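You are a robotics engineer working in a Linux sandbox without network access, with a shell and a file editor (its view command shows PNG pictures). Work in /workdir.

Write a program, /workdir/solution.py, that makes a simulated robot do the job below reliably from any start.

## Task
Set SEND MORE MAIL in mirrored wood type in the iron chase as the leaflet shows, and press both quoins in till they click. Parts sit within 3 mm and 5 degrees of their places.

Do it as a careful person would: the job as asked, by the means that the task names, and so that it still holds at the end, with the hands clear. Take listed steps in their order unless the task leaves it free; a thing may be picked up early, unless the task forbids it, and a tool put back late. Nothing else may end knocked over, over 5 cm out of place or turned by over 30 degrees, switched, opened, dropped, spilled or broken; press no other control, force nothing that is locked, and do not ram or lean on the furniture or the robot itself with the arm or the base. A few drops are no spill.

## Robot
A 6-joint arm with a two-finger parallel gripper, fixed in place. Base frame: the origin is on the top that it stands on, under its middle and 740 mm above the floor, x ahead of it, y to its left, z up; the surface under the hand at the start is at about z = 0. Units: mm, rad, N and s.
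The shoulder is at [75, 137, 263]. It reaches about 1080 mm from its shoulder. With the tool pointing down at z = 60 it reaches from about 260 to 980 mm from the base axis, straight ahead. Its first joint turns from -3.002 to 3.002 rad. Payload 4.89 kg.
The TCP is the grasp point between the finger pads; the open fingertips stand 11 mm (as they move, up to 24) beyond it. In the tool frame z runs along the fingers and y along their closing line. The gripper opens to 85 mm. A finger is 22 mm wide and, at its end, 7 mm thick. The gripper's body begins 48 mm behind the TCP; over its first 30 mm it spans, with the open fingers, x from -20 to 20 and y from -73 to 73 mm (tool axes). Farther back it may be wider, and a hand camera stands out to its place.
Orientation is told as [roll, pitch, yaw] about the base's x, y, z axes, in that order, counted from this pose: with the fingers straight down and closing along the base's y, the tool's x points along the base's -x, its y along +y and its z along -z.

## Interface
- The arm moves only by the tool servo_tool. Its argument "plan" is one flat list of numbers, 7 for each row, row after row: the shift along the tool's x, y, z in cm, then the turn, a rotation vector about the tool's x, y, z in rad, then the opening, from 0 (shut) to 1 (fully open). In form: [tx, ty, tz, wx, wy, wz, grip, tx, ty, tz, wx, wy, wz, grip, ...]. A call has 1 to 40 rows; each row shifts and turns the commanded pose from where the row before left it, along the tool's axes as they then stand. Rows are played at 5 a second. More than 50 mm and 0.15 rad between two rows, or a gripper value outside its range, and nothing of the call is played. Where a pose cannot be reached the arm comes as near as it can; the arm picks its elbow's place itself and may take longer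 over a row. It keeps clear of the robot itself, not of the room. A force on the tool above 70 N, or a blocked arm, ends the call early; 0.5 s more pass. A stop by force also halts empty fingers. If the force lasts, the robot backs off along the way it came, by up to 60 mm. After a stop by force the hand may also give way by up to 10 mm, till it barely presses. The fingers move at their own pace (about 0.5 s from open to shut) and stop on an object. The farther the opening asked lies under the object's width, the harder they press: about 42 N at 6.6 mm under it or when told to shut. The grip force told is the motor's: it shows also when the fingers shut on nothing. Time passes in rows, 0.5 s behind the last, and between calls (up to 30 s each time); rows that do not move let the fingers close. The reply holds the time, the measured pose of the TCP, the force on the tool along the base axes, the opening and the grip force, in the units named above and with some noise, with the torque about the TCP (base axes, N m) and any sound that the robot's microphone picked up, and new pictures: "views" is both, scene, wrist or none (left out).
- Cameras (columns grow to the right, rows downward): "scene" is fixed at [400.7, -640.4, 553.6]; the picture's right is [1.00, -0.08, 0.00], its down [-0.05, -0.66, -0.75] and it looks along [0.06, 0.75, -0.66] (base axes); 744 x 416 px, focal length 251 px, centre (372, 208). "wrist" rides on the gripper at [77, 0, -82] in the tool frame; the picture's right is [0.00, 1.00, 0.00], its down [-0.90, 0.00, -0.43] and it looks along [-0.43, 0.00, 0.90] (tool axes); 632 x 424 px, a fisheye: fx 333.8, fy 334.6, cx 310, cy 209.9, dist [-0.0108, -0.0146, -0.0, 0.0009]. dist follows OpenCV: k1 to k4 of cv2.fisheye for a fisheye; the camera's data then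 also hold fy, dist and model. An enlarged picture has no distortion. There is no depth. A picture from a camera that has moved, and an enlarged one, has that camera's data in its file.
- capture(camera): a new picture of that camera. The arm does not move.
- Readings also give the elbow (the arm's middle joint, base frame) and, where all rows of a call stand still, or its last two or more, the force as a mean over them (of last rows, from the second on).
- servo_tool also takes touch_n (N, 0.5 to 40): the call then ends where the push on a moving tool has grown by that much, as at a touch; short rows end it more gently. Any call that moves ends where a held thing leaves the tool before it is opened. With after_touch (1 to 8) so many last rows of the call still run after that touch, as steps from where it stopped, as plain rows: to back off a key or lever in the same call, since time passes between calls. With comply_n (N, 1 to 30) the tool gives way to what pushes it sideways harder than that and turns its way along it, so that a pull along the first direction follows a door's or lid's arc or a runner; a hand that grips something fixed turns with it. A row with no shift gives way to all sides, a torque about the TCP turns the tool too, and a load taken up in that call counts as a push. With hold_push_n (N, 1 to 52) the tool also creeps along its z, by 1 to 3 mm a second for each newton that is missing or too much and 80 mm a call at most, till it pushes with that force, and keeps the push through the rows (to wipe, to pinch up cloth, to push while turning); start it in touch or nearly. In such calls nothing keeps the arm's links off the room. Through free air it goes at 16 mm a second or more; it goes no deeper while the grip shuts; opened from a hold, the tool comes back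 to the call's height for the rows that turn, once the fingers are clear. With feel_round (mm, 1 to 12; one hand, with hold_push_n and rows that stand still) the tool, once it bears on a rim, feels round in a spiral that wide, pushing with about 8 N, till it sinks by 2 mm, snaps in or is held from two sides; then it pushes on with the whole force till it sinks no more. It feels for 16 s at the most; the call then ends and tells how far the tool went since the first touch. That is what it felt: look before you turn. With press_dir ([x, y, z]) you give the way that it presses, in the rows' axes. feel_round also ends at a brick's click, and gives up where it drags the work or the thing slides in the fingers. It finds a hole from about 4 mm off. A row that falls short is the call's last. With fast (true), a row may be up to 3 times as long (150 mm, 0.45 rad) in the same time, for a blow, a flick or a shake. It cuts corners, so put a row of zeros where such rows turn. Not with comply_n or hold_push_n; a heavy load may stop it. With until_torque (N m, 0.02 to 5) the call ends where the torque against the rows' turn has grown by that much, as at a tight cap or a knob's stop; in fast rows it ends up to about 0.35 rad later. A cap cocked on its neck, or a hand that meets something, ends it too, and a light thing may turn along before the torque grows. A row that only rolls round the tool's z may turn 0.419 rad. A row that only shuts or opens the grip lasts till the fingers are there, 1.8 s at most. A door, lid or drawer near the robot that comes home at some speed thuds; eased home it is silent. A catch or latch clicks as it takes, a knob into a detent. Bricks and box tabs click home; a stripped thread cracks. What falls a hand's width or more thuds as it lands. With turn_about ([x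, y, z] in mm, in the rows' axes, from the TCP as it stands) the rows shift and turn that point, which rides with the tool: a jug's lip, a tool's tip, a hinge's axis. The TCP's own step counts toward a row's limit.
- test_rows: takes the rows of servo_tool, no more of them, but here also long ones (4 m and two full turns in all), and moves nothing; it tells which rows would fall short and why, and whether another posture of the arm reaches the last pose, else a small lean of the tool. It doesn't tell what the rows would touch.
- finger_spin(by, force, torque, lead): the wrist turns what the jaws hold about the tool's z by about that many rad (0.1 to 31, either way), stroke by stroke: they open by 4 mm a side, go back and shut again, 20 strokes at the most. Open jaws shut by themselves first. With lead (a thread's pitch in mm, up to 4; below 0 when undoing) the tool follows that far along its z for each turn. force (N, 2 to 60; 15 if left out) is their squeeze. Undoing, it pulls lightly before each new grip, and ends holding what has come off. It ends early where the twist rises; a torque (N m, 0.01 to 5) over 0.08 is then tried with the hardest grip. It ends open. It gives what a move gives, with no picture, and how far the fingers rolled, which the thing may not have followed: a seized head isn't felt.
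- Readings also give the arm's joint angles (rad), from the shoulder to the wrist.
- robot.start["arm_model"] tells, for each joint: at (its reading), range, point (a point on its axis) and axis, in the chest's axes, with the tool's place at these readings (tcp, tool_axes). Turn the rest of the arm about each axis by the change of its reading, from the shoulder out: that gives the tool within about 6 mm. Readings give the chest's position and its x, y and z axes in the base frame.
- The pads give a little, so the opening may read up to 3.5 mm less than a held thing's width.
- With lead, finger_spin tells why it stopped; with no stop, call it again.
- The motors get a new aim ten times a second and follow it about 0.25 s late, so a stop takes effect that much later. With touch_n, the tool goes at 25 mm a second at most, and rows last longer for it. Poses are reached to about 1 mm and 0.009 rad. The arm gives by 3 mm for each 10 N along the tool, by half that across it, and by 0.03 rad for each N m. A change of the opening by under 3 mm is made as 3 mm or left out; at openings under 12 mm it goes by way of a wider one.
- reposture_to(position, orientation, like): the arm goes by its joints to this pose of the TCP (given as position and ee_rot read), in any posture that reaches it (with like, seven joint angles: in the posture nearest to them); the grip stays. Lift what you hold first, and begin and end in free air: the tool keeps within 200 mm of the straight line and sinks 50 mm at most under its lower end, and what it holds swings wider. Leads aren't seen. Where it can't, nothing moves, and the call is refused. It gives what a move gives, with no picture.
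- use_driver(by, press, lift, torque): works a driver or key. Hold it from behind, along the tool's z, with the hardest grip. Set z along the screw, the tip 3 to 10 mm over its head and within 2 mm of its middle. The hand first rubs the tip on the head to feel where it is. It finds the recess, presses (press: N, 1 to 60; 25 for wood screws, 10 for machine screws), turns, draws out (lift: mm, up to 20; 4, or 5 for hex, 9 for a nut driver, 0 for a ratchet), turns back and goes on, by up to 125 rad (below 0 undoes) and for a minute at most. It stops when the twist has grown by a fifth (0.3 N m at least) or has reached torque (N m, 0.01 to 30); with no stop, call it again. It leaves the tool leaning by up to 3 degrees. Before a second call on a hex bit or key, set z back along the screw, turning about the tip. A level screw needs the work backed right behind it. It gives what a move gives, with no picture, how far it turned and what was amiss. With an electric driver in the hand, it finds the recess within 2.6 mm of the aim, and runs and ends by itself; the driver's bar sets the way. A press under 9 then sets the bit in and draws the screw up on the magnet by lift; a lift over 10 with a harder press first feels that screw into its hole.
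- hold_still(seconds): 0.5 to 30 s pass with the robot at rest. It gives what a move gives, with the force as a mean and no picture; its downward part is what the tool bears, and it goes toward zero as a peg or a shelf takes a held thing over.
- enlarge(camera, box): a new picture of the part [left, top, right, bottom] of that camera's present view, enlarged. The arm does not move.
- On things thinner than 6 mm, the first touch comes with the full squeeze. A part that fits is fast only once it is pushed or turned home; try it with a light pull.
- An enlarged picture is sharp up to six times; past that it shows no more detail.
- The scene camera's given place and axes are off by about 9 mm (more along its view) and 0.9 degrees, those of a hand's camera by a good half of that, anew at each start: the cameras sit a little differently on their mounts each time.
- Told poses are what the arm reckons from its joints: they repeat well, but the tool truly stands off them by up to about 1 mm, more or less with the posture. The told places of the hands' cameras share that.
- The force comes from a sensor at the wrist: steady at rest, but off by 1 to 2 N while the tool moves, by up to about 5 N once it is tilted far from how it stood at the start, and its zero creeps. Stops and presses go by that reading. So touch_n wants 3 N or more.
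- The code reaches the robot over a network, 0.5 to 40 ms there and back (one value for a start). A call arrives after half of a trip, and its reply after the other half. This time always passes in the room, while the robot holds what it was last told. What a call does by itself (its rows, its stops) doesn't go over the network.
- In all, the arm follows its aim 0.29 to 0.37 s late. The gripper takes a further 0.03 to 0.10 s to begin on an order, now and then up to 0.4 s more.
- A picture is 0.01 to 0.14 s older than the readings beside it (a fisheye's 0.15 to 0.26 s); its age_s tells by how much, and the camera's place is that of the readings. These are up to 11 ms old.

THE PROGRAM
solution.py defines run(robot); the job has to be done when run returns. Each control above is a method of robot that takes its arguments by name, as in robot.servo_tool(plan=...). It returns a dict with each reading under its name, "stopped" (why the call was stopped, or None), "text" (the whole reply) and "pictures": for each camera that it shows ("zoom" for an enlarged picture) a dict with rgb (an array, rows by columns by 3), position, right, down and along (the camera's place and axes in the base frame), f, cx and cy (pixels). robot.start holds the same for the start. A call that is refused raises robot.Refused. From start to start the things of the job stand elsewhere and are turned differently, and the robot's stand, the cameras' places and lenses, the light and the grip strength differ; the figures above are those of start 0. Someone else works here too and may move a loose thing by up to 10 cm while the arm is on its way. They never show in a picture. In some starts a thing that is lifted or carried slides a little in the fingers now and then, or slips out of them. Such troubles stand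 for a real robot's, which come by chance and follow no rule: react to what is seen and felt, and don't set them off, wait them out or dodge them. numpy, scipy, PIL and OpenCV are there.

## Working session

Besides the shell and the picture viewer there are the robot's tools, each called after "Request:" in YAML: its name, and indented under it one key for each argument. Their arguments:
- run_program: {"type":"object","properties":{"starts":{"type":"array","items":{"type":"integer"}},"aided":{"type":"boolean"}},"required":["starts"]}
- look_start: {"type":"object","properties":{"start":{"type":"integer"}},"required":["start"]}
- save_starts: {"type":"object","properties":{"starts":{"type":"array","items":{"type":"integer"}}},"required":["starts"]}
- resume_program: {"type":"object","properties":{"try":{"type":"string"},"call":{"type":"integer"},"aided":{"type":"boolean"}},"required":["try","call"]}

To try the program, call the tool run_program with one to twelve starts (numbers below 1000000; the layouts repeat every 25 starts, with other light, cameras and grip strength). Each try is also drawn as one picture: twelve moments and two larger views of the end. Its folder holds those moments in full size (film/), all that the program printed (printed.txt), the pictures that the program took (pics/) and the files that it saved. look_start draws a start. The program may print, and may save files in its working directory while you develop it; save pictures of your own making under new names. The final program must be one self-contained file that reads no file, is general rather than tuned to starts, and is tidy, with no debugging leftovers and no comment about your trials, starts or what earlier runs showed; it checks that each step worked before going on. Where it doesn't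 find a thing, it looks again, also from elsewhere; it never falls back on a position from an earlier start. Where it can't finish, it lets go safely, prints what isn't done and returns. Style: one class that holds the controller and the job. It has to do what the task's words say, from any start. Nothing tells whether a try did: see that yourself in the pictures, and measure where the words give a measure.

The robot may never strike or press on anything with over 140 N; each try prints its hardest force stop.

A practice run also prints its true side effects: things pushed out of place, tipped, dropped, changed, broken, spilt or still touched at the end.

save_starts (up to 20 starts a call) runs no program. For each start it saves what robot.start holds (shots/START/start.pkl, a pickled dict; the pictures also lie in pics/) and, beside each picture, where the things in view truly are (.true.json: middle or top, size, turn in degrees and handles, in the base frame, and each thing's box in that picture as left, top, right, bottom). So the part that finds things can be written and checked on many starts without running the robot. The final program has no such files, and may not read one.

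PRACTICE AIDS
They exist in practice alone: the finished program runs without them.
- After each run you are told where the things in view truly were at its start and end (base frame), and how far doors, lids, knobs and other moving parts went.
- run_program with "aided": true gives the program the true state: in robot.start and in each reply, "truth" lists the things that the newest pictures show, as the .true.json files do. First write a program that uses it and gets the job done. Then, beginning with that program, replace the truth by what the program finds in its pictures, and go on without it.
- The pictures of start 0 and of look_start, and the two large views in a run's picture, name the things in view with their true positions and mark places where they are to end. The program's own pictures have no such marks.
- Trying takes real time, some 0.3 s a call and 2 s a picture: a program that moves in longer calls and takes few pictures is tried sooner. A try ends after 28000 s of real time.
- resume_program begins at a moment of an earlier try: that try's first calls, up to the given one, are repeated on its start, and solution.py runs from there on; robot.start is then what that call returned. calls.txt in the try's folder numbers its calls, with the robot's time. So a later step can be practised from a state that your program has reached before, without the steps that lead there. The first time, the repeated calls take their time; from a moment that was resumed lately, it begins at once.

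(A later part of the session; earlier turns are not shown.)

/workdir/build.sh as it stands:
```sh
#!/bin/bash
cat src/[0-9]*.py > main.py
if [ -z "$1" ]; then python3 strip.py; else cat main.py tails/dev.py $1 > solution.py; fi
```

```bash
cd /workdir && cat src/30_class.py | sed -n 1,330p; cat tails/full.py | head -80
```

```text
class Compositor:
    """Drives the robot, and sets the forme with it."""

    def __init__(self, robot):
        self.robot = robot
        self.reading = robot.start
        self.position, self.axes = self.measured()      # the pose that the arm was last told
        self.opening = FULL_OPENING                     # the opening that the fingers were last told
        self.mount = np.zeros(6)                        # how the hand camera sits off its given place
        self.wariness = 7.0                             # the room that the arm's links are given
        self.table = 0.0
        self.chase = None
        self.stands = []
        self.tint = None                                # the table's tint
        self.lens = None                                # the hand camera's data, in the tool's frame
        self.loose = []                                 # the parts that are known to lie about
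        self.forme = {}                                 # the parts that are set, by the number of their slot
        self.held = None                                # the part in the hand, in the tool's frame
        self.attempts = 0                               # steps taken since a part was last lifted
        self.searches = 0                               # searches made since then
        self.locked = set()                             # the slots whose quoins have clicked home
        self.clicks = 0                                 # how many clicks have been heard
        self.lost = None                                # a part that has gone astray, as it was last known
        self.shunned = []                               # places where a part could not be laid down
        self.spread = []                                # places where parts have lain on the table
        self.random = np.random.default_rng(0)

    # ------------------------------------------------------------------ moving

    def measured(self):
        axes = Rotation.from_euler("xyz", self.reading["ee_rot"]).as_matrix() @ TOOL_DOWN
        return np.array(self.reading["position"], float), axes

    def rows(self, positions, axes):
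        """The plan rows that lead from the present pose through the given ones."""
        from_positions = np.concatenate([[self.position], positions[:-1]])
        from_axes = np.concatenate([[self.axes], axes[:-1]])
        shifts = np.einsum("nji,nj->ni", from_axes, positions - from_positions) / 10
        turns = turn_vector(from_axes.transpose(0, 2, 1) @ axes)
        return np.column_stack([shifts, turns, np.full(len(shifts), self.opening / FULL_OPENING)])

    def play(self, positions, axes, **options):
        """Moves through the poses. Returns why the arm stopped early, or None."""
        while len(positions):
            lead, lead_axes = line((self.position, self.axes), (positions[0], axes[0]), 45.0, 0.14)
            leg, positions = np.split(np.concatenate([lead, positions[1:]]), [40])
            leg_axes, axes = np.split(np.concatenate([lead_axes, axes[1:]]), [40])
            self.reading = self.robot.servo_tool(plan=self.rows(leg, leg_axes).ravel().tolist(), **options)
            position, measured_axes = self.measured()
            self.clicks += bool(re.search(r"heard:.*(snap|click)", self.reading["text"]))
            stopped = self.reading["stopped"]
            leant = "leant on" in self.reading["text"] and leg[-1, 2] < self.position[2] + 1
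            if leant or "out of reach" in self.reading["text"] and np.linalg.norm(position - leg[-1]) > 5:
                self.wariness = min(self.wariness + 6, 25)
                stopped = NO_ROOM
            if not stopped:
                error, twist = position - leg[-1], turn_vector(measured_axes @ leg_axes[-1].T)
                trust = 1.0 if np.linalg.norm(error) > 1.6 else 0.3 * (np.linalg.norm(leg[-1] - self.position) > 12)
                self.position = leg[-1] + trust * error
                self.axes = measured_axes if np.linalg.norm(twist) > 0.014 else leg_axes[-1]
            elif "row's line" in stopped and np.allclose(leg_axes, self.axes):
                way = unit(leg[-1] - self.position)
                self.position = self.position + way * dot(position - self.position, way)
                return stopped
            else:
                self.position, self.axes = position, measured_axes
                return stopped
        return None

    def move(self, position, axes=None, step=40.0, **options):
        """Goes in a straight line. Returns why the arm stopped early, or None."""
        end = (position, self.axes if axes is None else axes)
        return self.play(*line((self.position, self.axes), end, step), **options)

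    def rest(self, rows=1):
        return self.play(np.tile(self.position, (rows, 1)), np.tile(self.axes, (rows, 1, 1)))

    def touch(self, shift, force=3.0):
        """Goes slowly by the shift till something is felt. Returns why the arm stopped, or None."""
        return self.move(self.position + shift, step=2.0, touch_n=force)

    def set_opening(self, opening):
        if opening != self.opening:
            self.opening = opening
            self.rest()

    # ------------------------------------------------------------------ keeping clear

    def in_chase(self, x, y, z):
        return self.chase.centre + self.chase.axes @ [x, y, z]

    def local(self, points):
        return (points - self.chase.centre) @ self.chase.axes

    def stand_distance(self, points):
        """Distance from points to the leaflet stands; till they are found, to wherever they might be."""
        if not self.stands:
            return points[..., 2] - STAND_HEIGHT + 200 * (np.hypot(points[..., 0], points[..., 1]) < 260)
        return np.min([stand_distance(points, stand) for stand in self.stands], axis=0)

    def fixtures(self):
        """Boxes for the robot's foot and the chase."""
        boxes = list(ROBOT_FOOT)
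        if self.chase is not None:
            boxes.append((self.chase.centre, self.chase.axes, np.r_[PLATE, BED]))
            for axis, sign in product((0, 1), (-1, 1)):
                centre, half = np.zeros(3), np.r_[OUTER, RIM]
                centre[axis], half[axis] = sign * (OUTER + INNER)[axis] / 2, (OUTER - INNER)[axis] / 2
                boxes.append((self.in_chase(*centre), self.chase.axes, half))
        return boxes

    def known(self):
        return self.loose + list(self.forme.values())

    def obstacles(self, but=None):
        return self.fixtures() + [box for part in self.known() if part is not but for box in boxes_of(part)]

    def slack(self, positions, axes, opening=None, laden=True, but=None):
        """For each pose, the room that the arm, the hand and what it holds have to spare."""
        fingers, body = hand_balls(self.opening if opening is None else opening)
        balls = [fingers + [0, 0, 0, 0.5], body + [0, 0, 0, 3]]
        if laden and self.held is not None:
            balls.append(np.c_[outline_of(self.held), np.full(len(self.held.kind.outline), 2.0)])
        balls = np.concatenate(balls)
        links, link_radii, works = arm_balls(positions, axes)
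        centres = np.concatenate([positions[:, None] + balls[:, :3] @ axes.transpose(0, 2, 1), links], axis=1)
        radii = np.r_[balls[:, 3], link_radii + self.wariness]
        gap = np.minimum(centres[..., 2] - self.table, self.stand_distance(centres) - 3)
        gap = np.minimum(gap, np.linalg.norm(centres[..., :2] - MAST, axis=-1) - MAST_RADIUS)
        low = centres[..., 2] - radii < 160
        points, nearest = centres[low], gap[low]
        for centre, box_axes, half in self.obstacles(but):
            near = np.abs(points - centre).max(axis=1) < np.linalg.norm(half) + 90
            nearest[near] = np.minimum(nearest[near], box_distance(points[near], centre, box_axes, half))
        gap[low] = nearest
        return np.where(works, (gap - radii).min(axis=1), -100.0)

    def route(self, start, end):
        """Poses that lead from one pose to another with room to spare, or None."""
        def is_clear(positions, axes):
            away = np.minimum(*(np.linalg.norm(positions - pose[0], axis=1) for pose in (start, end)))
            return (self.slack(positions, axes) >= np.maximum(needed, np.minimum(needed + away / 8, 2.0))).all()

        needed = min(10.0, self.slack(*stack([start, end])).min() - 0.5)
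        lowest = max(start[0][2], end[0][2])
        for attempt in range(400):
            height = lowest + (0, 25, 60, 130, 220, 330)[attempt % 6] * (1 - lowest / 520)
            stops = [start] + [(np.r_[p[:2], height], a) for p, a in (start, end)] + [end]
            if attempt >= 3 and attempt not in (9, 10, 11):
                spread = self.random.normal(size=(2, 3)) * [1, 1, 0.3] * min(60 + 3 * attempt, 220)
                angles = np.linspace(posture(*start).angles, posture(*end).angles, 5)[[1, 3]]
                angles[:, 1:3] *= self.random.random()
                places = np.linspace(stops[1][0], stops[2][0], 5)[[1, 3]] + spread
                stops[2:2] = zip(places, axes_at(angles))
                if attempt % 4 == 0:
                    stops = stops[:1] + stops[2:4] + stops[5:]
            legs = [sweep(a, b) for a, b in zip(stops, stops[1:])]
            positions, axes = (np.concatenate(column) for column in zip(*legs))
            if is_clear(positions, axes) and is_clear(*halfway(positions, axes)):
                return positions, axes
        return None

    def travel_to_any(self, poses):
        """Goes to the first of the poses to which there is a clear way, and rests there. Returns whether it did."""
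        for pose in poses[:4]:
            path = self.route((self.position, self.axes), pose)
            if path is not None:
                stopped = self.play(*(np.concatenate([column, column[-1:], column[-1:]]) for column in path))
                if stopped:
                    raise RuntimeError("the arm was stopped on its way: " + stopped)
                return True
        return False

    def travel(self, position, axes):
        if not self.travel_to_any([(position, axes)]):
            raise RuntimeError("there is no clear way for the arm")

def run(robot):
    j = start(robot)
    try: j.work()
    except Abort as e: print('ABORT', e)
    finally: j.state('end'); j.report()
```

View /workdir/runs/059_start70/film.png

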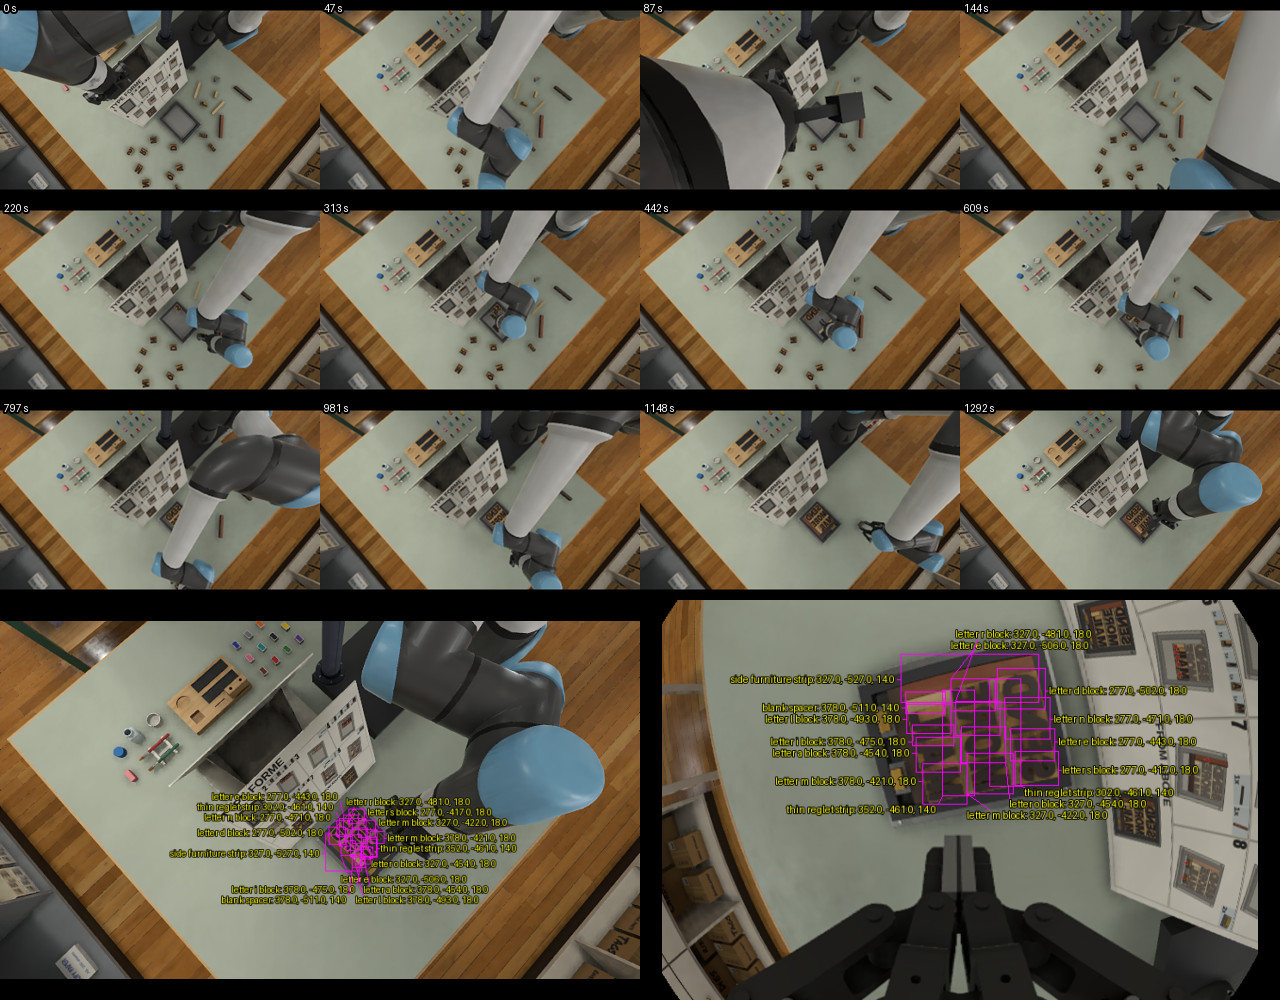

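```bash
cd /workdir && grep -n "PRESS_FORCE" solution.py; grep -n "def drag\b\|def drag(" -A22 solution.py; grep -n "def check_held" -A22 solution.py; grep -n "def lose" -A12 solution.py; cat runs/059_start70/printed.txt; ls runs/059_start70/pics | head -8; ls runs/059_start70/pics | wc -l; cat runs/059_start70/pics/$(ls runs/059_start70/pics | grep json | tail -1)
```

```text
28:PRESS_FORCE = 54.0
1964:        while self.clicks == clicks and self.reading["ft_force"][2] - zero[2] < PRESS_FORCE and depth < 40:
1671:    def drag(self, pose, shift):
1672-        """Rests the shut fingertips lightly on a part, and slides it along under them. Returns how far they went."""
1673-        self.opening = 0.0
1674-        self.travel(pose[0] + way_out(pose[1]), pose[1])
1675-        if (self.move(pose[0] + 7 * UP, step=5.0, touch_n=3.0) or self.touch(-12 * UP)) not in (None, NO_ROOM):
1676-            self.move(self.position - UP)
1677-            self.move(self.position + shift, step=4.0, touch_n=6.0)
1678-        shift = (self.position - pose[0]) * [1, 1, 0]
1679-        self.move(self.position + 1.4 * way_out(self.axes))
1680-        return shift
1681-
1682-    def drag_free(self, part):
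1683-        """Slides a part that cannot be gripped where it lies to where it has more room, or is nearer."""
1684-        shifts = np.concatenate([length * heading(yaw_of(self.chase.axes) + np.arange(16) * PI / 8)
1685-                                 for length in (12, 22, 40, 70, 110, 160)])
1686-        outline = outline_of(part)
1687-        outline[:, 2] = outline[:, 2].clip(min=outline[:, 2].min() + 4)
1688-        room = self.clearance(outline + (np.linspace(0, 1, 21)[:, None, None] * shifts)[:, :, None], but=part)
1689-        beyond = (np.abs(np.linalg.norm(part.centre + shifts, axis=1) - 620) - 200).clip(0)
1690-        cost = np.linalg.norm(shifts, axis=1) / 5 + beyond / 6 - room[-1].clip(max=30)
1691-        passable = [shifts[k] for k in np.argsort(cost) if room[1:, k].min() > min(room[0, k] - 0.5, 3)]
1692-        poses = self.fingertip_poses(part)
1693-        options = [(self.dragging_pose(part, poses, shift), shift) for shift in passable]
1581:    def check_held(self):
1582-        if self.held is not None and self.reading["opening"] < self.held.opening - 3:
1583-            part, self.held = self.held_part(), None
1584-            self.lose(part, "slipped out of the fingers")
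1585-
1586-    def carry(self, position, axes):
1587-        """Carries the held part to a pose, round the chase's foot rather than over what is set."""
1588-        start, end = self.local(self.held_part().centre), self.local(position + axes @ self.held.centre)
1589-        side, foot = OUTER + 30
1590-        first, last = (np.r_[place[0].clip(-side, side), -foot, max(start[2], end[2])] for place in (start, end))
1591-        edge = min((SLOTS[number].centre[1] for number in self.forme), default=np.inf) - 30
1592-
1593-        def exposure(stops):
1594-            x, y, _ = np.concatenate([np.linspace(a, b, int(np.linalg.norm(b - a) / 4))
1595-                                      for a, b in zip([start, *stops], [*stops, end])]).T
1596-            return np.sum(0.05 + ((np.abs(x) < OUTER[0] + 5) & (y > edge))) + 3 * len(stops)
1597-
1598-        for stop in min(([], [first], [last], [first, last]), key=exposure):
1599-            poses = [(self.in_chase(*stop) - turned @ self.held.centre, turned) for turned in (axes, self.axes)]
1600-            self.travel_to_any([pose for pose, room in zip(poses, self.slack(*stack(poses))) if room > 4])
1601-            self.check_held()
1602-        self.travel(position, axes)
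1603-        self.check_held()
1383:    def lose(self, part, reason):
1384-        """Gives up what is known of a part, so that it is looked for anew."""
1385-        self.forget(part)
1386-        self.lost = part
1387-        raise RuntimeError(f"the {part.kind.name} {reason}")
1388-
1389-    def look_again(self, part):
1390-        """The part as it lies now, seen from close by."""
1391-        view, on_end = self.zoom(points_of(part), 14), np.ptp(points_of(part)[:, 2]) > 60
1392-        canvas = make_canvas(view, part.centre, 2 * part.kind.radius + 70, FINE_STEP, view.axes if on_end else None)
1393-        if part.kind.name in BLANKS:                    # in the hand's shadow, one wood passes for another
1394-            material = BLANKS[part.kind.name][1]
1395-            canvas.matches[material] = np.maximum(canvas.matches[material], canvas.matches["coloured"].clip(max=0.45))
The forme is set, and both quoins have clicked home.
000_scene.json
000_scene.png
000_wrist.json
000_wrist.png
004_wrist.json
004_wrist.png
007_wrist.json
007_wrist.png
294
{"position": [309.7, -470.1, 289.0], "right": [-0.9657, 0.2255, -0.1291], "down": [0.1932, 0.9552, 0.2241], "along": [0.1738, 0.1915, -0.966], "f": 650.4, "cx": 299.1, "cy": 499.9, "age_s": 0.234}
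```

```bash
cd /workdir && python - <<'E'
import re
for r in ['059_start70','059_start108']:
    L=[l.split() for l in open(f'runs/{r}/calls.txt')]
    out=[];n=0
    for l in L:
        if l[3]=='servo_tool': n+=1
        else:
            out.append(f"{n}|{l[0]}{l[3][0]}"); n=0
    print(r,' '.join(out),n)
E
cat pm.py
```

```text
059_start70 2|3c 1|5c 2|8e 1|10e 1|12e 1|14e 1|16e 1|18e 1|20e 22|43c 1|45c 0|46e 0|47e 0|48e 0|49e 0|50e 0|51e 0|52e 0|53e 0|54e 0|55e 0|56e 0|57e 0|58e 0|59e 0|60e 0|61e 0|62e 0|63e 0|64e 0|65e 0|66e 0|67e 0|68e 0|69e 0|70e 0|71e 0|72e 1|74c 0|75e 0|76e 0|77e 0|78e 0|79e 0|80e 0|81e 0|82e 0|83e 0|84e 0|85e 0|86e 0|87e 0|88e 0|89e 0|90e 0|91e 1|93c 0|94e 1|96e 8|105c 0|106e 0|107e 0|108e 0|109e 0|110e 0|111e 1|113e 1|115e 1|117e 1|119e 1|121e 20|142e 1|144e 20|165e 2|168e 12|181e 20|202e 1|204e 20|225e 7|233e 1|235e 12|248e 12|261e 20|282e 1|284e 20|305e 1|307e 20|328e 12|341e 1|343e 20|364e 1|366e 20|387e 7|395e 1|397e 12|410e 12|423e 20|444e 12|457e 1|459e 19|479e 1|481e 19|501e 1|503e 12|516e 20|537e 1|539e 20|560e 1|562e 20|583e 7|591e 1|593e 19|613e 1|615e 23|639e 12|652e 12|665e 13|679e 6|686e 1|688e 12|701e 7|709c 0|710e 0|711e 0|712e 0|713e 0|714e 0|715e 0|716e 0|717e 0|718e 0|719e 0|720e 0|721e 0|722e 0|723e 1|725e 1|727e 1|729e 1|731e 1|733e 12|746e 14|761e 1|763e 25|789e 2
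059_start108 2|3c 1|5c 1|7e 1|9e 1|11e 1|13e 1|15e 1|17e 1|19e 22|42c 1|44c 8|53c 1|55c 0|56e 0|57e 0|58e 0|59e 0|60e 0|61e 0|62e 0|63e 0|64e 0|65e 0|66e 0|67e 0|68e 0|69e 0|70e 1|72c 0|73e 0|74e 0|75e 0|76e 0|77e 0|78e 0|79e 0|80e 0|81e 1|83c 0|84e 0|85e 0|86e 1|88c 0|89e 0|90e 0|91e 0|92e 0|93e 1|95c 0|96e 0|97e 0|98e 0|99e 1|101e 20|122e 1|124e 20|145e 1|147e 20|168e 1|170e 12|183e 20|204e 7|212e 1|214e 12|227e 12|240e 20|261e 1|263e 20|284e 1|286e 20|307e 1|309e 20|330e 1|332e 20|353e 7|361e 1|363e 12|376e 12|389e 20|410e 1|412e 20|433e 1|435e 19|455e 1|457e 20|478e 1|480e 21|502e 2|505e 13|519e 20|540e 7|548e 1|550e 22|573c 8|582c 1|584c 1|586c 7|594e 2|597c 0|598e 0|599e 0|600e 0|601e 0|602e 0|603e 0|604e 0|605e 0|606e 0|607e 0|608e 0|609e 1|611e 1|613e 1|615e 1|617e 6|624e 2|627c 0|628e 0|629e 0|630e 0|631e 0|632e 0|633e 0|634e 0|635e 0|636e 0|637e 0|638e 0|639e 0|640e 0|641e 0|642e 0|643e 0|644e 1|646e 1|648e 1|650e 1|652e 6|659e 2|662c 0|663e 0|664e 0|665e 0|666e 0|667e 0|668e 0|669e 0|670e 0|671e 0|672e 0|673e 0|674e 0|675e 1|677e 1|679e 1|681e 1|683e 6|690e 2|693c 0|694e 0|695e 0|696e 0|697e 0|698e 0|699e 0|700e 0|701e 0|702e 0|703e 0|704e 1|706e 1|708e 1|710e 1|712e 6|719e 2|722c 0|723e 0|724e 0|725e 0|726e 0|727e 0|728e 0|729e 0|730e 0|731e 0|732e 0|733e 1|735e 1|737e 1|739e 1|741e 6|748e 2|751c 0|752e 0|753e 0|754e 0|755e 0|756e 0|757e 0|758e 0|759e 0|760e 0|761e 0|762e 0|763e 0|764e 1|766e 1|768e 1|770e 1|772e 6|779e 2|782c 0|783e 0|784e 0|785e 0|786e 0|787e 0|788e 0|789e 0|790e 0|791e 0|792e 0|793e 0|794e 0|795e 0|796e 1|798e 1|800e 1|802e 1|804e 6|811e 3|815c 0|816e 0|817e 0|818e 0|819e 0|820e 0|821e 0|822e 0|823e 0|824e 0|825e 0|826e 1|828e 1|830e 1|832e 1|834e 7|842e 1|844e 19|864e 1|866e 28|895e 12|908e 14|923e 1|925e 12|938e 14|953e 1|955e 26|982e 9|992c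 9|1002c 2
import sys,glob,cv2,numpy as np
r=sys.argv[1]; S=int(sys.argv[2]); ims=[]
for n in sys.argv[3:]:
    f=glob.glob(f'runs/{r}/pics/{int(n):03d}_*.png')[0]
    im=cv2.imread(f); s=S/max(im.shape[:2]); im=cv2.resize(im,None,fx=s,fy=s,interpolation=cv2.INTER_AREA)
    c=np.zeros((S,S,3),np.uint8); c[:im.shape[0],:im.shape[1]]=im
    c=(255*(c/255.)**0.75).astype(np.uint8)
    cv2.putText(c,f.split('/')[-1][:-4],(5,18),0,0.55,(0,255,255),1); ims.append(c)
n=max(1,1300//S)
while len(ims)%n: ims.append(0*ims[0])
cv2.imwrite('v/pm.png',np.vstack([np.hstack(ims[i:i+n]) for i in range(0,len(ims),n)]))
```

```bash
cd /workdir && ls runs/059_start70/pics | grep png | tail -42 | tr '\n' ' '; echo; ls runs/059_start108/pics | grep png | awk -F_ '$1+0>560' | sort -n | tr '\n' ' '; sed -n 612,712p runs/059_start70/calls.txt | awk '{printf "%s:%s%s ", $1,$2,($4=="servo_tool"?"":substr($4,1,1))}'
```

```text
552_zoom.png 566_zoom.png 587_zoom.png 589_zoom.png 611_zoom.png 613_zoom.png 635_zoom.png 643_zoom.png 645_zoom.png 666_zoom.png 668_zoom.png 693_zoom.png 706_zoom.png 720_zoom.png 734_zoom.png 741_zoom.png 743_zoom.png 757_zoom.png 765_wrist.png 766_zoom.png 767_zoom.png 768_zoom.png 769_zoom.png 770_zoom.png 771_zoom.png 772_zoom.png 773_zoom.png 774_zoom.png 775_zoom.png 776_zoom.png 777_zoom.png 778_zoom.png 779_zoom.png 781_zoom.png 783_zoom.png 785_zoom.png 787_zoom.png 789_zoom.png 803_zoom.png 818_zoom.png 820_zoom.png 847_zoom.png 
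571_zoom.png 593_zoom.png 601_zoom.png 603_zoom.png 628_wrist.png 637_wrist.png 639_wrist.png 641_wrist.png 650_zoom.png 653_wrist.png 654_zoom.png 655_zoom.png 656_zoom.png 657_zoom.png 658_zoom.png 659_zoom.png 660_zoom.png 661_zoom.png 662_zoom.png 663_zoom.png 664_zoom.png 665_zoom.png 667_zoom.png 669_zoom.png 671_zoom.png 673_zoom.png 681_zoom.png 684_wrist.png 685_zoom.png 686_zoom.png 687_zoom.png 688_zoom.png 689_zoom.png 690_zoom.png 691_zoom.png 692_zoom.png 693_zoom.png 694_zoom.png 695_zoom.png 696_zoom.png 697_zoom.png 698_zoom.png 699_zoom.png 700_zoom.png 701_zoom.png 703_zoom.png 705_zoom.png 707_zoom.png 709_zoom.png 717_zoom.png 720_wrist.png 721_zoom.png 722_zoom.png 723_zoom.png 724_zoom.png 725_zoom.png 726_zoom.png 727_zoom.png 728_zoom.png 729_zoom.png 730_zoom.png 731_zoom.png 732_zoom.png 733_zoom.png 735_zoom.png 737_zoom.png 739_zoom.png 741_zoom.png 748_zoom.png 752_wrist.png 753_zoom.png 754_zoom.png 755_zoom.png 756_zoom.png 757_zoom.png 758_zoom.png 759_zoom.png 760_zoom.png 761_zoom.png 762_zoom.png 763_zoom.png 765_zoom.png 767_zoom.png 769_zoom.png 771_zoom.png 778_zoom.png 781_wrist.png 782_zoom.png 783_zoom.png 784_zoom.png 785_zoom.png 786_zoom.png 787_zoom.png 788_zoom.png 789_zoom.png 790_zoom.png 791_zoom.png 792_zoom.png 794_zoom.png 797_zoom.png 799_zoom.png 801_zoom.png 808_zoom.png 811_wrist.png 812_zoom.png 813_zoom.png 814_zoom.png 815_zoom.png 816_zoom.png 817_zoom.png 818_zoom.png 819_zoom.png 820_zoom.png 821_zoom.png 822_zoom.png 823_zoom.png 824_zoom.png 826_zoom.png 828_zoom.png 830_zoom.png 832_zoom.png 840_zoom.png 843_wrist.png 844_zoom.png 845_zoom.png 846_zoom.png 847_zoom.png 848_zoom.png 849_zoom.png 850_zoom.png 851_zoom.png 852_zoom.png 853_zoom.png 854_zoom.png 855_zoom.png 856_zoom.png 857_zoom.png 859_zoom.png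 861_zoom.png 863_zoom.png 865_zoom.png 872_zoom.png 876_wrist.png 877_zoom.png 878_zoom.png 880_zoom.png 881_zoom.png 882_zoom.png 883_zoom.png 884_zoom.png 885_zoom.png 886_zoom.png 887_zoom.png 888_zoom.png 890_zoom.png 892_zoom.png 894_zoom.png 896_zoom.png 904_zoom.png 906_zoom.png 927_zoom.png 929_zoom.png 958_zoom.png 971_zoom.png 987_zoom.png 989_zoom.png 1002_zoom.png 1017_zoom.png 1019_zoom.png 1047_zoom.png 1057_wrist.png 1067_wrist.png 612:1003.7 613:1003.7e 614:1008.8 615:1008.8e 616:1009.8 617:1011.6 618:1012.7 619:1013.7 620:1015.0 621:1019.6 622:1020.5 623:1021.3 624:1023.4 625:1024.8 626:1025.9 627:1026.9 628:1028.8 629:1030.5 630:1031.4 631:1032.6 632:1033.5 633:1035.1 634:1036.8 635:1038.2 636:1039.1 637:1040.0 638:1045.2 639:1045.2e 640:1046.2 641:1048.0 642:1049.0 643:1050.1 644:1051.3 645:1054.4 646:1056.2 647:1058.1 648:1059.2 649:1060.2 650:1061.7 651:1065.7 652:1065.7e 653:1066.6 654:1068.5 655:1069.5 656:1070.5 657:1071.8 658:1076.9 659:1078.7 660:1080.7 661:1081.8 662:1082.8 663:1084.2 664:1089.7 665:1089.7e 666:1090.7 667:1092.5 668:1093.7 669:1094.8 670:1096.0 671:1099.1 672:1099.9 673:1100.8 674:1103.0 675:1104.3 676:1105.3 677:1106.4 678:1108.2 679:1108.2e 680:1119.8 681:1121.7 682:1123.4 683:1124.3 684:1126.0 685:1127.0 686:1127.0e 687:1134.6 688:1134.6e 689:1135.5 690:1137.4 691:1138.4 692:1139.5 693:1140.7 694:1144.2 695:1146.0 696:1148.0 697:1149.0 698:1150.1 699:1151.5 700:1158.5 701:1158.5e 702:1159.4 703:1161.3 704:1162.9 705:1164.0 706:1165.5 707:1166.7 708:1171.8 709:1171.8c 710:1172.1e 711:1172.3e 712:1172.6e 
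```

```bash
cd /workdir && python pm.py 059_start70 320 666 668 693 706 720 734 741 743 757 765 781 789 803 818 820 847 && cp v/pm.png v/pm70.png && python pm.py 059_start108 320 593 601 603 628 637 650 653 681 717 778 840 872 896 904 906 927 && cp v/pm.png v/pm108.png
```

```text
(no output)
```

View /workdir/v/pm70.png

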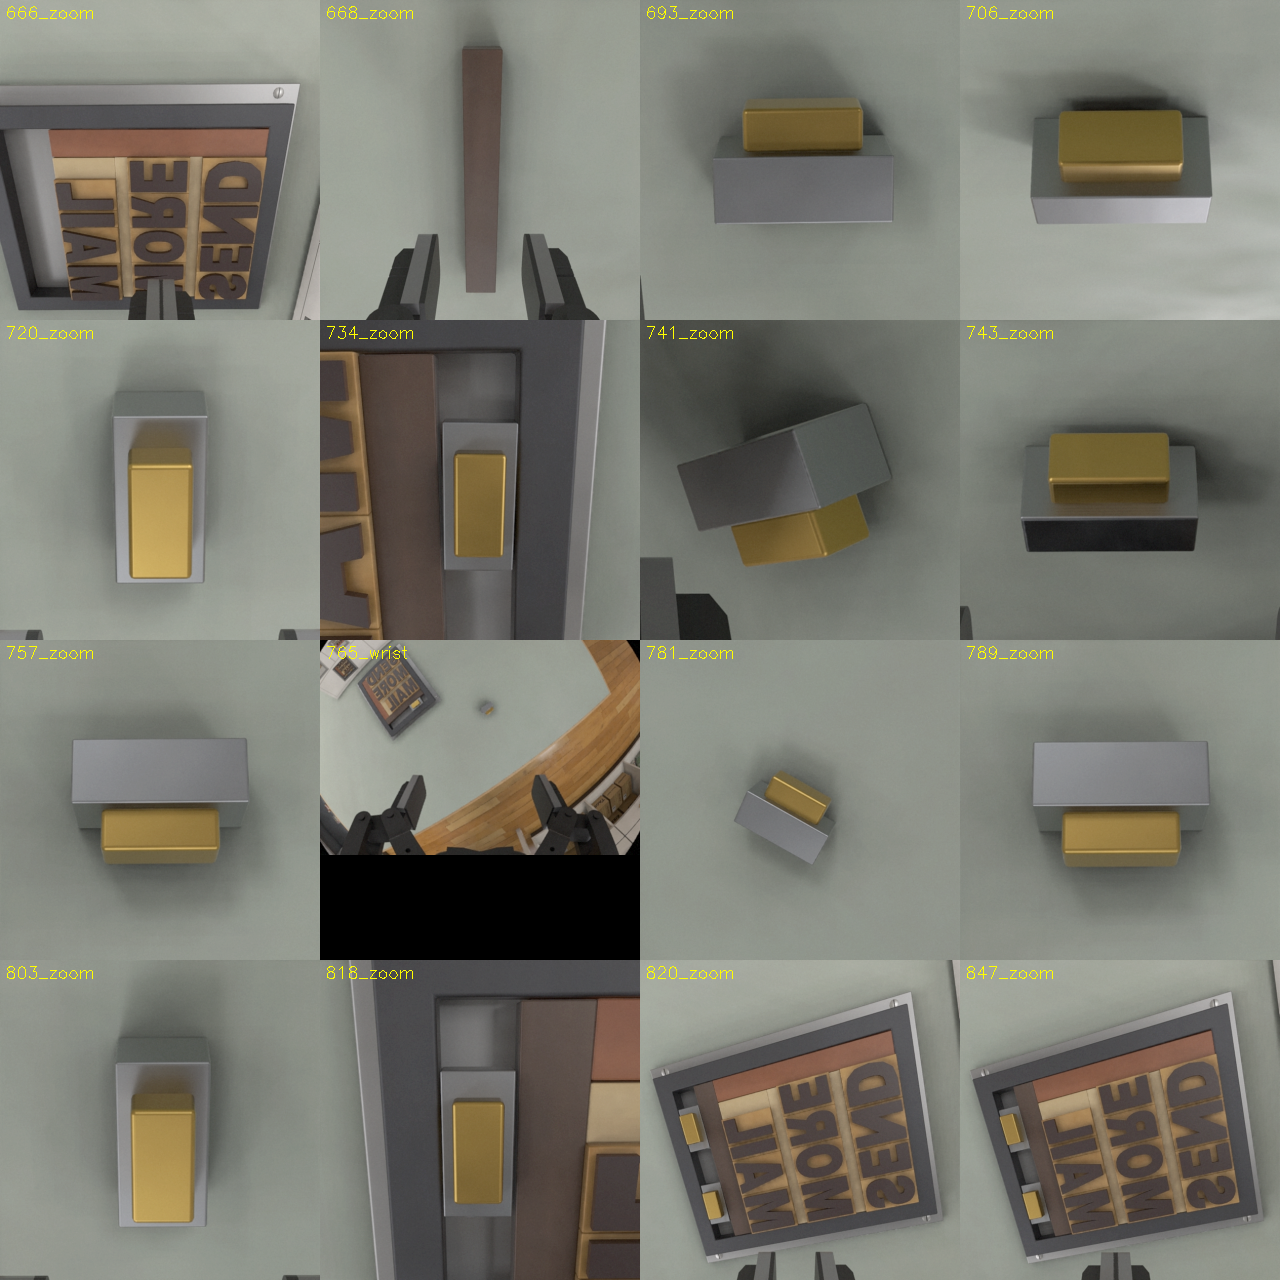

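View /workdir/v/pm108.png

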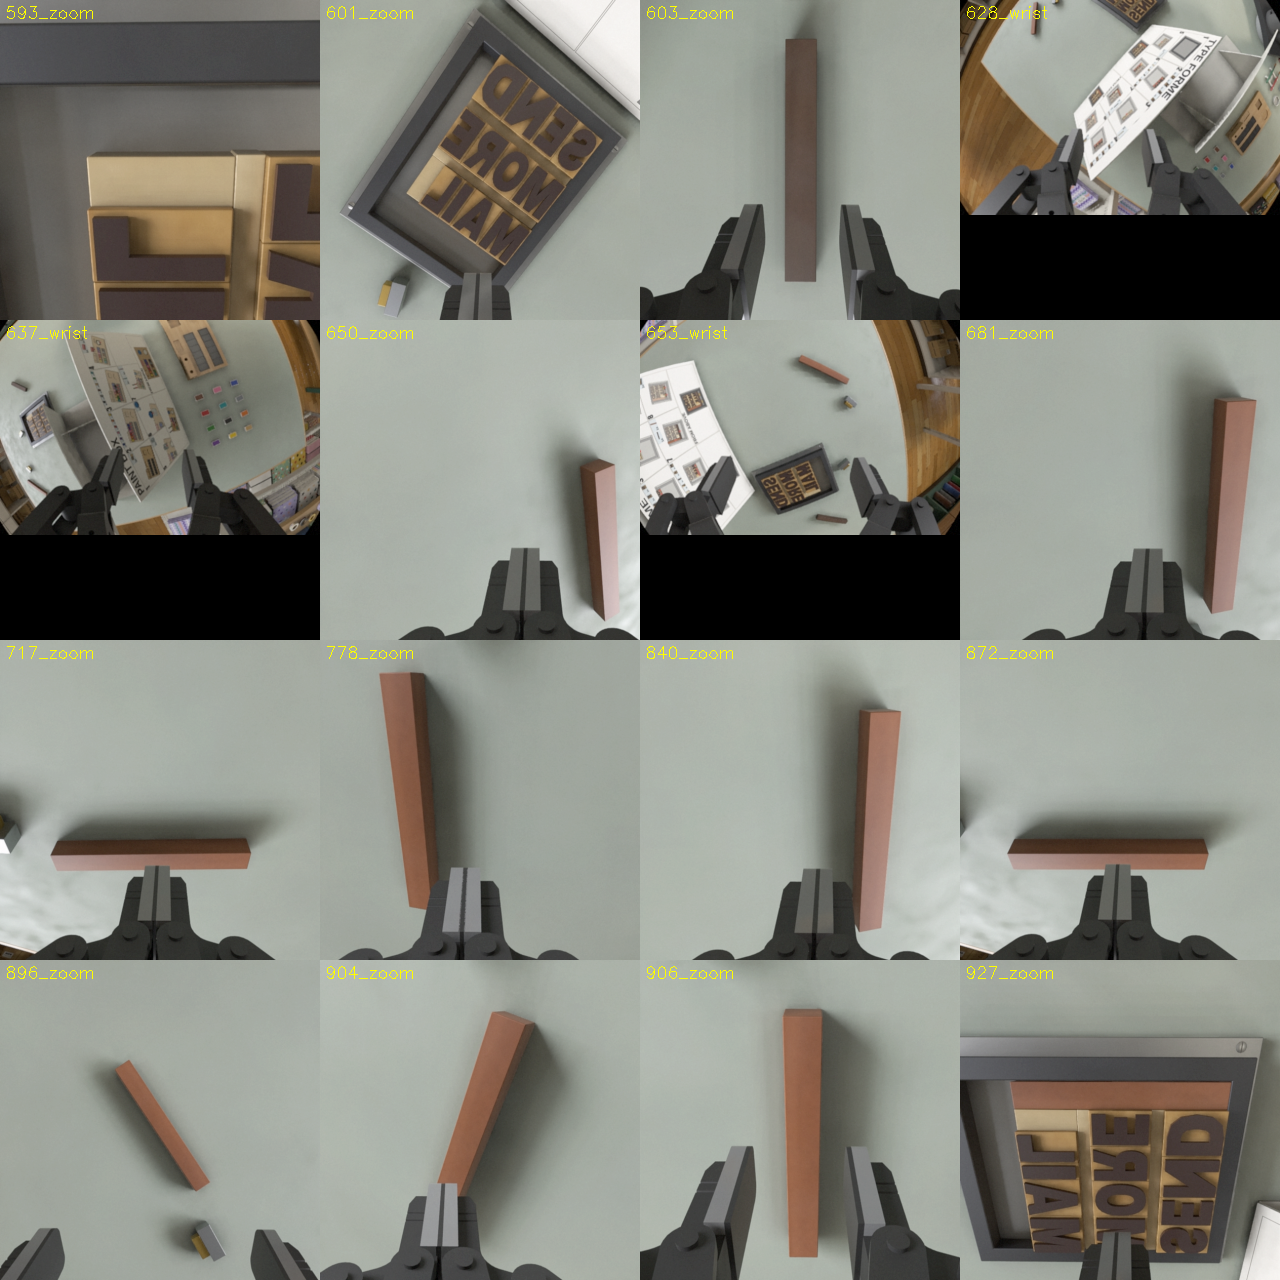

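```bash
cd /workdir && ./build.sh tails/full.py && cat lg.sh && sed -n 1,200p tails/dev.py | head -150
```

```text
#!/bin/bash
# lg.sh RUN from to
awk -v a=$2 -v b=$3 '{ if (match($0,/[#\[][0-9]+/)) n=substr($0,RSTART+1,RLENGTH-1)+0; if (n>=a && n<=b) print }' runs/$1/log.txt | sed -E "s/'hardest press of base[^']*',? ?//; s/\[\]//; s/stopped in row ([0-9]+): the force on the tool changed.*/STOP\1/" | sed 's/  */ /g; s/\[ /[/g' | cut -c1-${4:-170}


import os, pickle, time as _time, traceback
np.set_printoptions(suppress=True, precision=1, linewidth=200)
PAL = dict(table=(90, 120, 90), grey=(160, 160, 160), wood=(40, 140, 230), dark=(40, 20, 60), pale=(170, 230, 250), red=(30, 30, 200), brass=(0, 255, 255), ink=(40, 20, 60))
def slim(v): return {**vars(v), 'rgb': v.rgb.astype(np.uint8), 'free': np.packbits(v.free), 'shape': v.free.shape}
class Abort(BaseException): pass
class Spy:
    def __init__(s, r): s.r = r; s.start = r.start; s.Refused = r.Refused; s.n = 0; s.cap = 1500; s.log = open('log.txt', 'w')
    def __getattr__(s, n):
        def f(**k):
            d = getattr(s.r, n)(**k); s.n += 1
            if s.n > s.cap: raise Abort('call cap')
            if 'position' in d and n not in ('capture', 'enlarge'):
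                extra = [l[:110] for l in d['text'].split('\n') if l.split(':')[0] not in ('time', 'position', 'ee_rot', 'ft_force', 'mean force', 'torque', 'opening', 'gripper_force', 'joint angles', 'elbow', 'chest position', 'chest axes', 'hardest press of base, trunk or arm so far', "joints allow a turn about the tool's z of", 'stops so far')]
                j = s.job; p = np.array(d['position']); loc = j.local(p) if j.chase is not None else p
                print(f"   #{s.n} t{d['time']:.0f} rows{len(k.get('plan', []))//7} {'T' if 'touch_n' in k else ''}", loc, 'F', d['ft_force'], 'op', d['opening'], d['gripper_force'], extra or '', file=s.log, flush=True)
            else: print(f"   #{s.n} {n}", file=s.log, flush=True)
            if d.get('truth'): s.truth = d['truth']
            return d
        return f
class Dev(Compositor):
    def say(s, *a): print(f'[{s.robot.n}]', *a, file=s.robot.log, flush=True)
    def desc(s, p): return f"{p.kind.name} at {s.local(p.centre)} up {p.axes[2].round(1)} yaw {np.degrees(yaw_of(s.chase.axes.T @ p.axes)):.1f} q {getattr(p, 'quality', 0):.2f}"
    def dump(s, tag, view, **k): pickle.dump(dict(view=slim(view), chase=s.chase, pose=s.measured(), **k), open(f'd{s.robot.n:04d}_{tag}.pkl', 'wb'))
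    def note(s, p): s.say('note', s.desc(p)); super().note(p)
    def fill(s, slot): s.say('FILL', slot.number, slot.kind.name); os.path.exists(f'state_s{slot.number:02d}.pkl') or s.state(f's{slot.number:02d}'); super().fill(slot)
    def state(s, tag): pickle.dump({**{k: v for k, v in vars(s).items() if k not in ('robot', 'reading', 'lens', 'zooms')}, 'call': s.robot.n}, open(f'state_{tag}.pkl', 'wb'))
    def choose_grip(s, part, *shift, **k):
        if shift: return super().choose_grip(part, *shift)
        t = _time.time(); g = super().choose_grip(part, **k)
        s.say('grip', s.desc(part), None if g is None else (np.degrees(posture(g.position, g.axes).angles), getattr(g, 'end_pitch', None), g.opening, None if g.landing is None else s.local(g.landing[0])), f'{_time.time() - t:.1f}s'); return g
    troubles = 0
    def on_trouble(s, t):
        s.say('TROUBLE', t); s.troubles += 1
        if not isinstance(t, RuntimeError): print(traceback.format_exc()[-900:])
        if 'left the tool' not in str(t) or not hasattr(type(s.robot), 'drops'): print(s.robot.n, str(t)[:70])
        if s.troubles > 9: raise Abort('too many troubles')
    def on_study(s, canvases, guess, part):
        s.say('STUDY', s.desc(guess), '->', part and s.desc(part), part and is_askew(part), part and s.true_near(part))
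        pickle.dump(dict(views=[slim(v) for v in s.zooms[-len(canvases):]], guess=guess, part=part, known=s.known(), chase=s.chase, table=s.table), open(f'd{s.robot.n:04d}_study.pkl', 'wb'))
    zooms = ()
    def on_check(s, view, slot, found):
        s.say('check', slot.number, slot.kind.name, s.offset(found, slot), round(found.quality, 2))
        s.robot.checked = vars(s.robot).get('truth')
        if slot.number == 0: s.dump('check', view, part=found)
    def report(s):
        tr = vars(s.robot).get('checked') or []
        out = []
        for t in tr:
            c = s.local(np.array(t['centre'])); k = min(SLOTS, key=lambda q: np.linalg.norm(q.centre - c)); yaw = (t['yaw'] - np.degrees(yaw_of(s.chase.axes)) + 180) % 360 - 180
            out.append(f"{t['name'].replace('letter ', '').replace(' block', '')[:4]}>{k.kind.name[:4]} {(c - k.centre)[0]:.1f},{(c - k.centre)[1]:.1f},{yaw:.0f}" + (f" tilt{t['tilt']}" if t['tilt'] else ''))
        off = [o for o in out if 'tilt' in o and 'tilt180' not in o or max(map(abs, map(float, o.split()[1].split(',')[:2]))) > 1.6 or min(int(o.split()[1].split(',')[2]) % 180, -int(o.split()[1].split(',')[2]) % 180) > 1 or abs(int(o.split()[1].split(',')[2])) > 90 and o[0] in 'sedmral' and o[1] == '>']
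        print(len(out), 'checked; off:', ' | '.join(off))
        print('leans', sum('leant' in l for l in open('log.txt')), 'drags', sum('DRAG' in l for l in open('log.txt')))
    def lose(s, part, reason):
        if s.zooms: s.dump('lose', s.zooms[-1], part=part)
        super().lose(part, reason)
    def zoom(s, *a): v = super().zoom(*a); s.zooms = (*s.zooms[-4:], v); return v
    def drag(s, pose, shift): s.say('DRAG', s.local(pose[0]), shift @ s.chase.axes, np.degrees(posture(*pose).angles)); return super().drag(pose, shift)
    def push_up(s, slot): r = super().push_up(slot); s.say('short', r and round(r, 1)); return r
    def on_inspect(s, view, canvas, part, found):
        s.say('INSPECT', part.kind.name, 'off', (found.centre - part.centre) @ s.chase.axes, 'yaw', np.degrees(turn_vector(found.axes @ part.axes.T)[2]).round(1), 'q', round(found.quality, 2)); s.dump('insp', view, part=part)
def start(robot):
    spy = Spy(robot); j = Dev(spy); spy.job = j; return j
def resume(robot, path):
    j = start(robot); st = pickle.load(open('/workdir/runs/' + path, 'rb')); j.robot.n = st.pop('call'); vars(j).update(st)
    for p in j.loose + list(j.forme.values()) + ([j.held] if j.held else []): p.kind = KINDS[p.kind.name]
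    j.look()
    return j
def _las(s, st):
    c = st.centre; r = Compositor.look_at_stand(s, st); s.say('STAND', r, s.local(c), '->', s.local(st.centre), np.degrees(yaw_of(s.chase.axes.T @ st.axes)).round(1), 'room', s.shoulder_room(st).round()); return r
Dev.look_at_stand = _las
def true_near(s, p):
    tr = getattr(s.robot, 'truth', None) if 'truth' in vars(s.robot) else None
    if not tr: return ''
    t = min(tr, key=lambda t: np.linalg.norm(np.array(t['centre']) - p.centre))
    if np.linalg.norm(np.array(t['centre']) - p.centre) > 60: return ''
    return f"TRUE {t['name'][:9]} {s.local(np.array(t['centre']))} yaw {(t['yaw'] - np.degrees(yaw_of(s.chase.axes)) + 180) % 360 - 180:.0f} tilt {t['tilt']} size {t['size']}"
Dev.true_near = true_near

def _lf(s, p): r = Compositor.lies_flat(s, p); s.say('FLAT', r, s.desc(p)); return r
Dev.lies_flat = _lf
```

Request:
run_program:
  starts: [108,70]
  aided: true

```text
start 108: the program ran to its end; ended at 1389 s after 788 calls; force stops 0; side effects: none; picture: runs/060_start108/film.png
truly, at the start (base frame, mm): side furniture strip middle [1061.0, -62.0, 8.0], turned -2.0 degrees; letter s block middle [414.0, -406.0, 12.0], turned 158.0 degrees; letter e block middle [487.0, -462.0, 12.0], turned 112.0 degrees; letter n block middle [523.0, -147.0, 12.0], turned 65.0 degrees; letter d block middle [294.0, -190.0, 12.0], turned 8.0 degrees; thin reglet strip middle [976.0, 78.0, 4.0], turned 167.0 degrees; letter m block middle [575.0, -218.0, 12.0], turned 9.0 degrees; letter o block middle [660.0, -257.0, 12.0], turned -141.0 degrees; letter r block middle [531.0, -346.0, 12.0], turned 151.0 degrees; letter e block middle [900.0, -199.0, 12.0], turned 156.0 degrees; thin reglet strip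 middle [895.0, -3.0, 4.0], turned 49.0 degrees; letter m block middle [782.0, -423.0, 12.0], turned 1.0 degrees; letter a block middle [780.0, -291.0, 12.0], turned -142.0 degrees; letter i block middle [594.0, -388.0, 12.0], turned -96.0 degrees; letter l block middle [445.0, -326.0, 12.0], turned 59.0 degrees; blank spacer middle [772.0, 211.0, 8.0], turned 77.0 degrees
truly, at the end (base frame, mm): side furniture strip middle [637.0, -109.0, 14.0], turned 45.0 degrees; letter s block middle [678.0, 4.0, 18.0], turned 45.0 degrees; letter e block middle [660.0, -14.0, 18.0], turned 45.0 degrees; letter n block middle [640.0, -34.0, 18.0], turned 45.0 degrees; letter d block middle [618.0, -56.0, 18.0], turned 45.0 degrees; thin reglet strip middle [665.0, -44.0, 14.0], turned -135.0 degrees; letter m block middle [747.0, -70.0, 18.0], turned 45.0 degrees; letter o block middle [688.0, -57.0, 18.0], turned -135.0 degrees; letter r block middle [669.0, -76.0, 18.0], turned 45.0 degrees; letter e block middle [651.0, -94.0, 18.0], turned 45.0 degrees; thin reglet strip middle [701.0, -80.0, 14.0], turned 45.0 degrees; letter m block middle [711.0, -34.0, 18.0], turned 45.0 degrees; letter a block middle [724.0, -93.0, 18.0], turned 45.0 degrees; letter i block middle [708.0, -108.0, 18.0], turned -135.0 degrees; letter l block middle [696.0, -121.0, 18.0], turned 45.0 degrees; blank spacer middle [683.0, -133.0, 14.0], turned 45.0 degrees
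265 the M was not gripped properly
The forme is set, and both quoins have clicked home.
16 checked; off: 
leans 0 drags 5

start 70: the program ran to its end; ended at 2052 s after 1501 calls; force stops 0; side effects: none; picture: runs/060_start70/film.png
truly, at the start (base frame, mm): side furniture strip middle [552.0, -306.0, 8.0], turned 39.0 degrees; letter s block middle [254.0, -817.0, 12.0], turned -168.0 degrees; letter e block middle [596.0, -444.0, 12.0], turned -96.0 degrees; letter n block middle [454.0, -874.0, 12.0], turned 145.0 degrees; letter d block middle [427.0, -611.0, 12.0], turned -44.0 degrees; thin reglet strip middle [461.0, -231.0, 4.0], turned 89.0 degrees; letter m block middle [365.0, -849.0, 12.0], turned -168.0 degrees; letter o block middle [529.0, -744.0, 12.0], turned -79.0 degrees; letter r block middle [314.0, -760.0, 12.0], turned -77.0 degrees; letter e block middle [510.0, -427.0, 12.0], turned -54.0 degrees; thin reglet strip middle [287.0, -241.0, 4.0], turned 115.0 degrees; letter m block middle [309.0, -666.0, 12.0], turned 144.0 degrees; letter a block middle [536.0, -671.0, 12.0], turned 148.0 degrees; letter i block middle [611.0, -762.0, 12.0], turned 83.0 degrees; letter l block middle [380.0, -280.0, 12.0], turned -70.0 degrees; blank spacer middle [391.0, -180.0, 8.0], turned 27.0 degrees
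truly, at the end (base frame, mm): side furniture strip middle [327.0, -527.0, 14.0], turned 90.0 degrees; letter s block middle [277.0, -417.0, 18.0], turned 90.0 degrees; letter e block middle [327.0, -506.0, 18.0], turned 90.0 degrees; letter n block middle [277.0, -471.0, 18.0], turned -90.0 degrees; letter d block middle [277.0, -502.0, 18.0], turned 90.0 degrees; thin reglet strip middle [302.0, -461.0, 14.0], turned 90.0 degrees; letter m block middle [378.0, -421.0, 18.0], turned 90.0 degrees; letter o block middle [327.0, -453.0, 18.0], turned -90.0 degrees; letter r block middle [327.0, -481.0, 18.0], turned 90.0 degrees; letter e block middle [277.0, -443.0, 18.0], turned 90.0 degrees; thin reglet strip middle [352.0, -461.0, 14.0], turned -90.0 degrees; letter m block middle [327.0, -421.0, 18.0], turned 90.0 degrees; letter a block middle [378.0, -454.0, 18.0], turned 90.0 degrees; letter i block middle [378.0, -475.0, 18.0], turned 90.0 degrees; letter l block middle [378.0, -493.0, 18.0], turned 90.0 degrees; blank spacer middle [378.0, -511.0, 14.0], turned 90.0 degrees
658 the quoin slipped out of the fingers
701 the arm was stopped on its way: stopped in row 8: the held thing left 
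781 the quoin is no longer where it was
1338 the foot strip is no longer where it was
ABORT call cap
16 checked; off: side>quoi 130.4,-126.8,-51 | blan>spac -0.8,-1.7,-0
leans 0 drags 10
```

```bash
cd /workdir && cp final_v2.py solution.py && ls runs | tail -3
```

```text
059_start93
060_start108
060_start70
```

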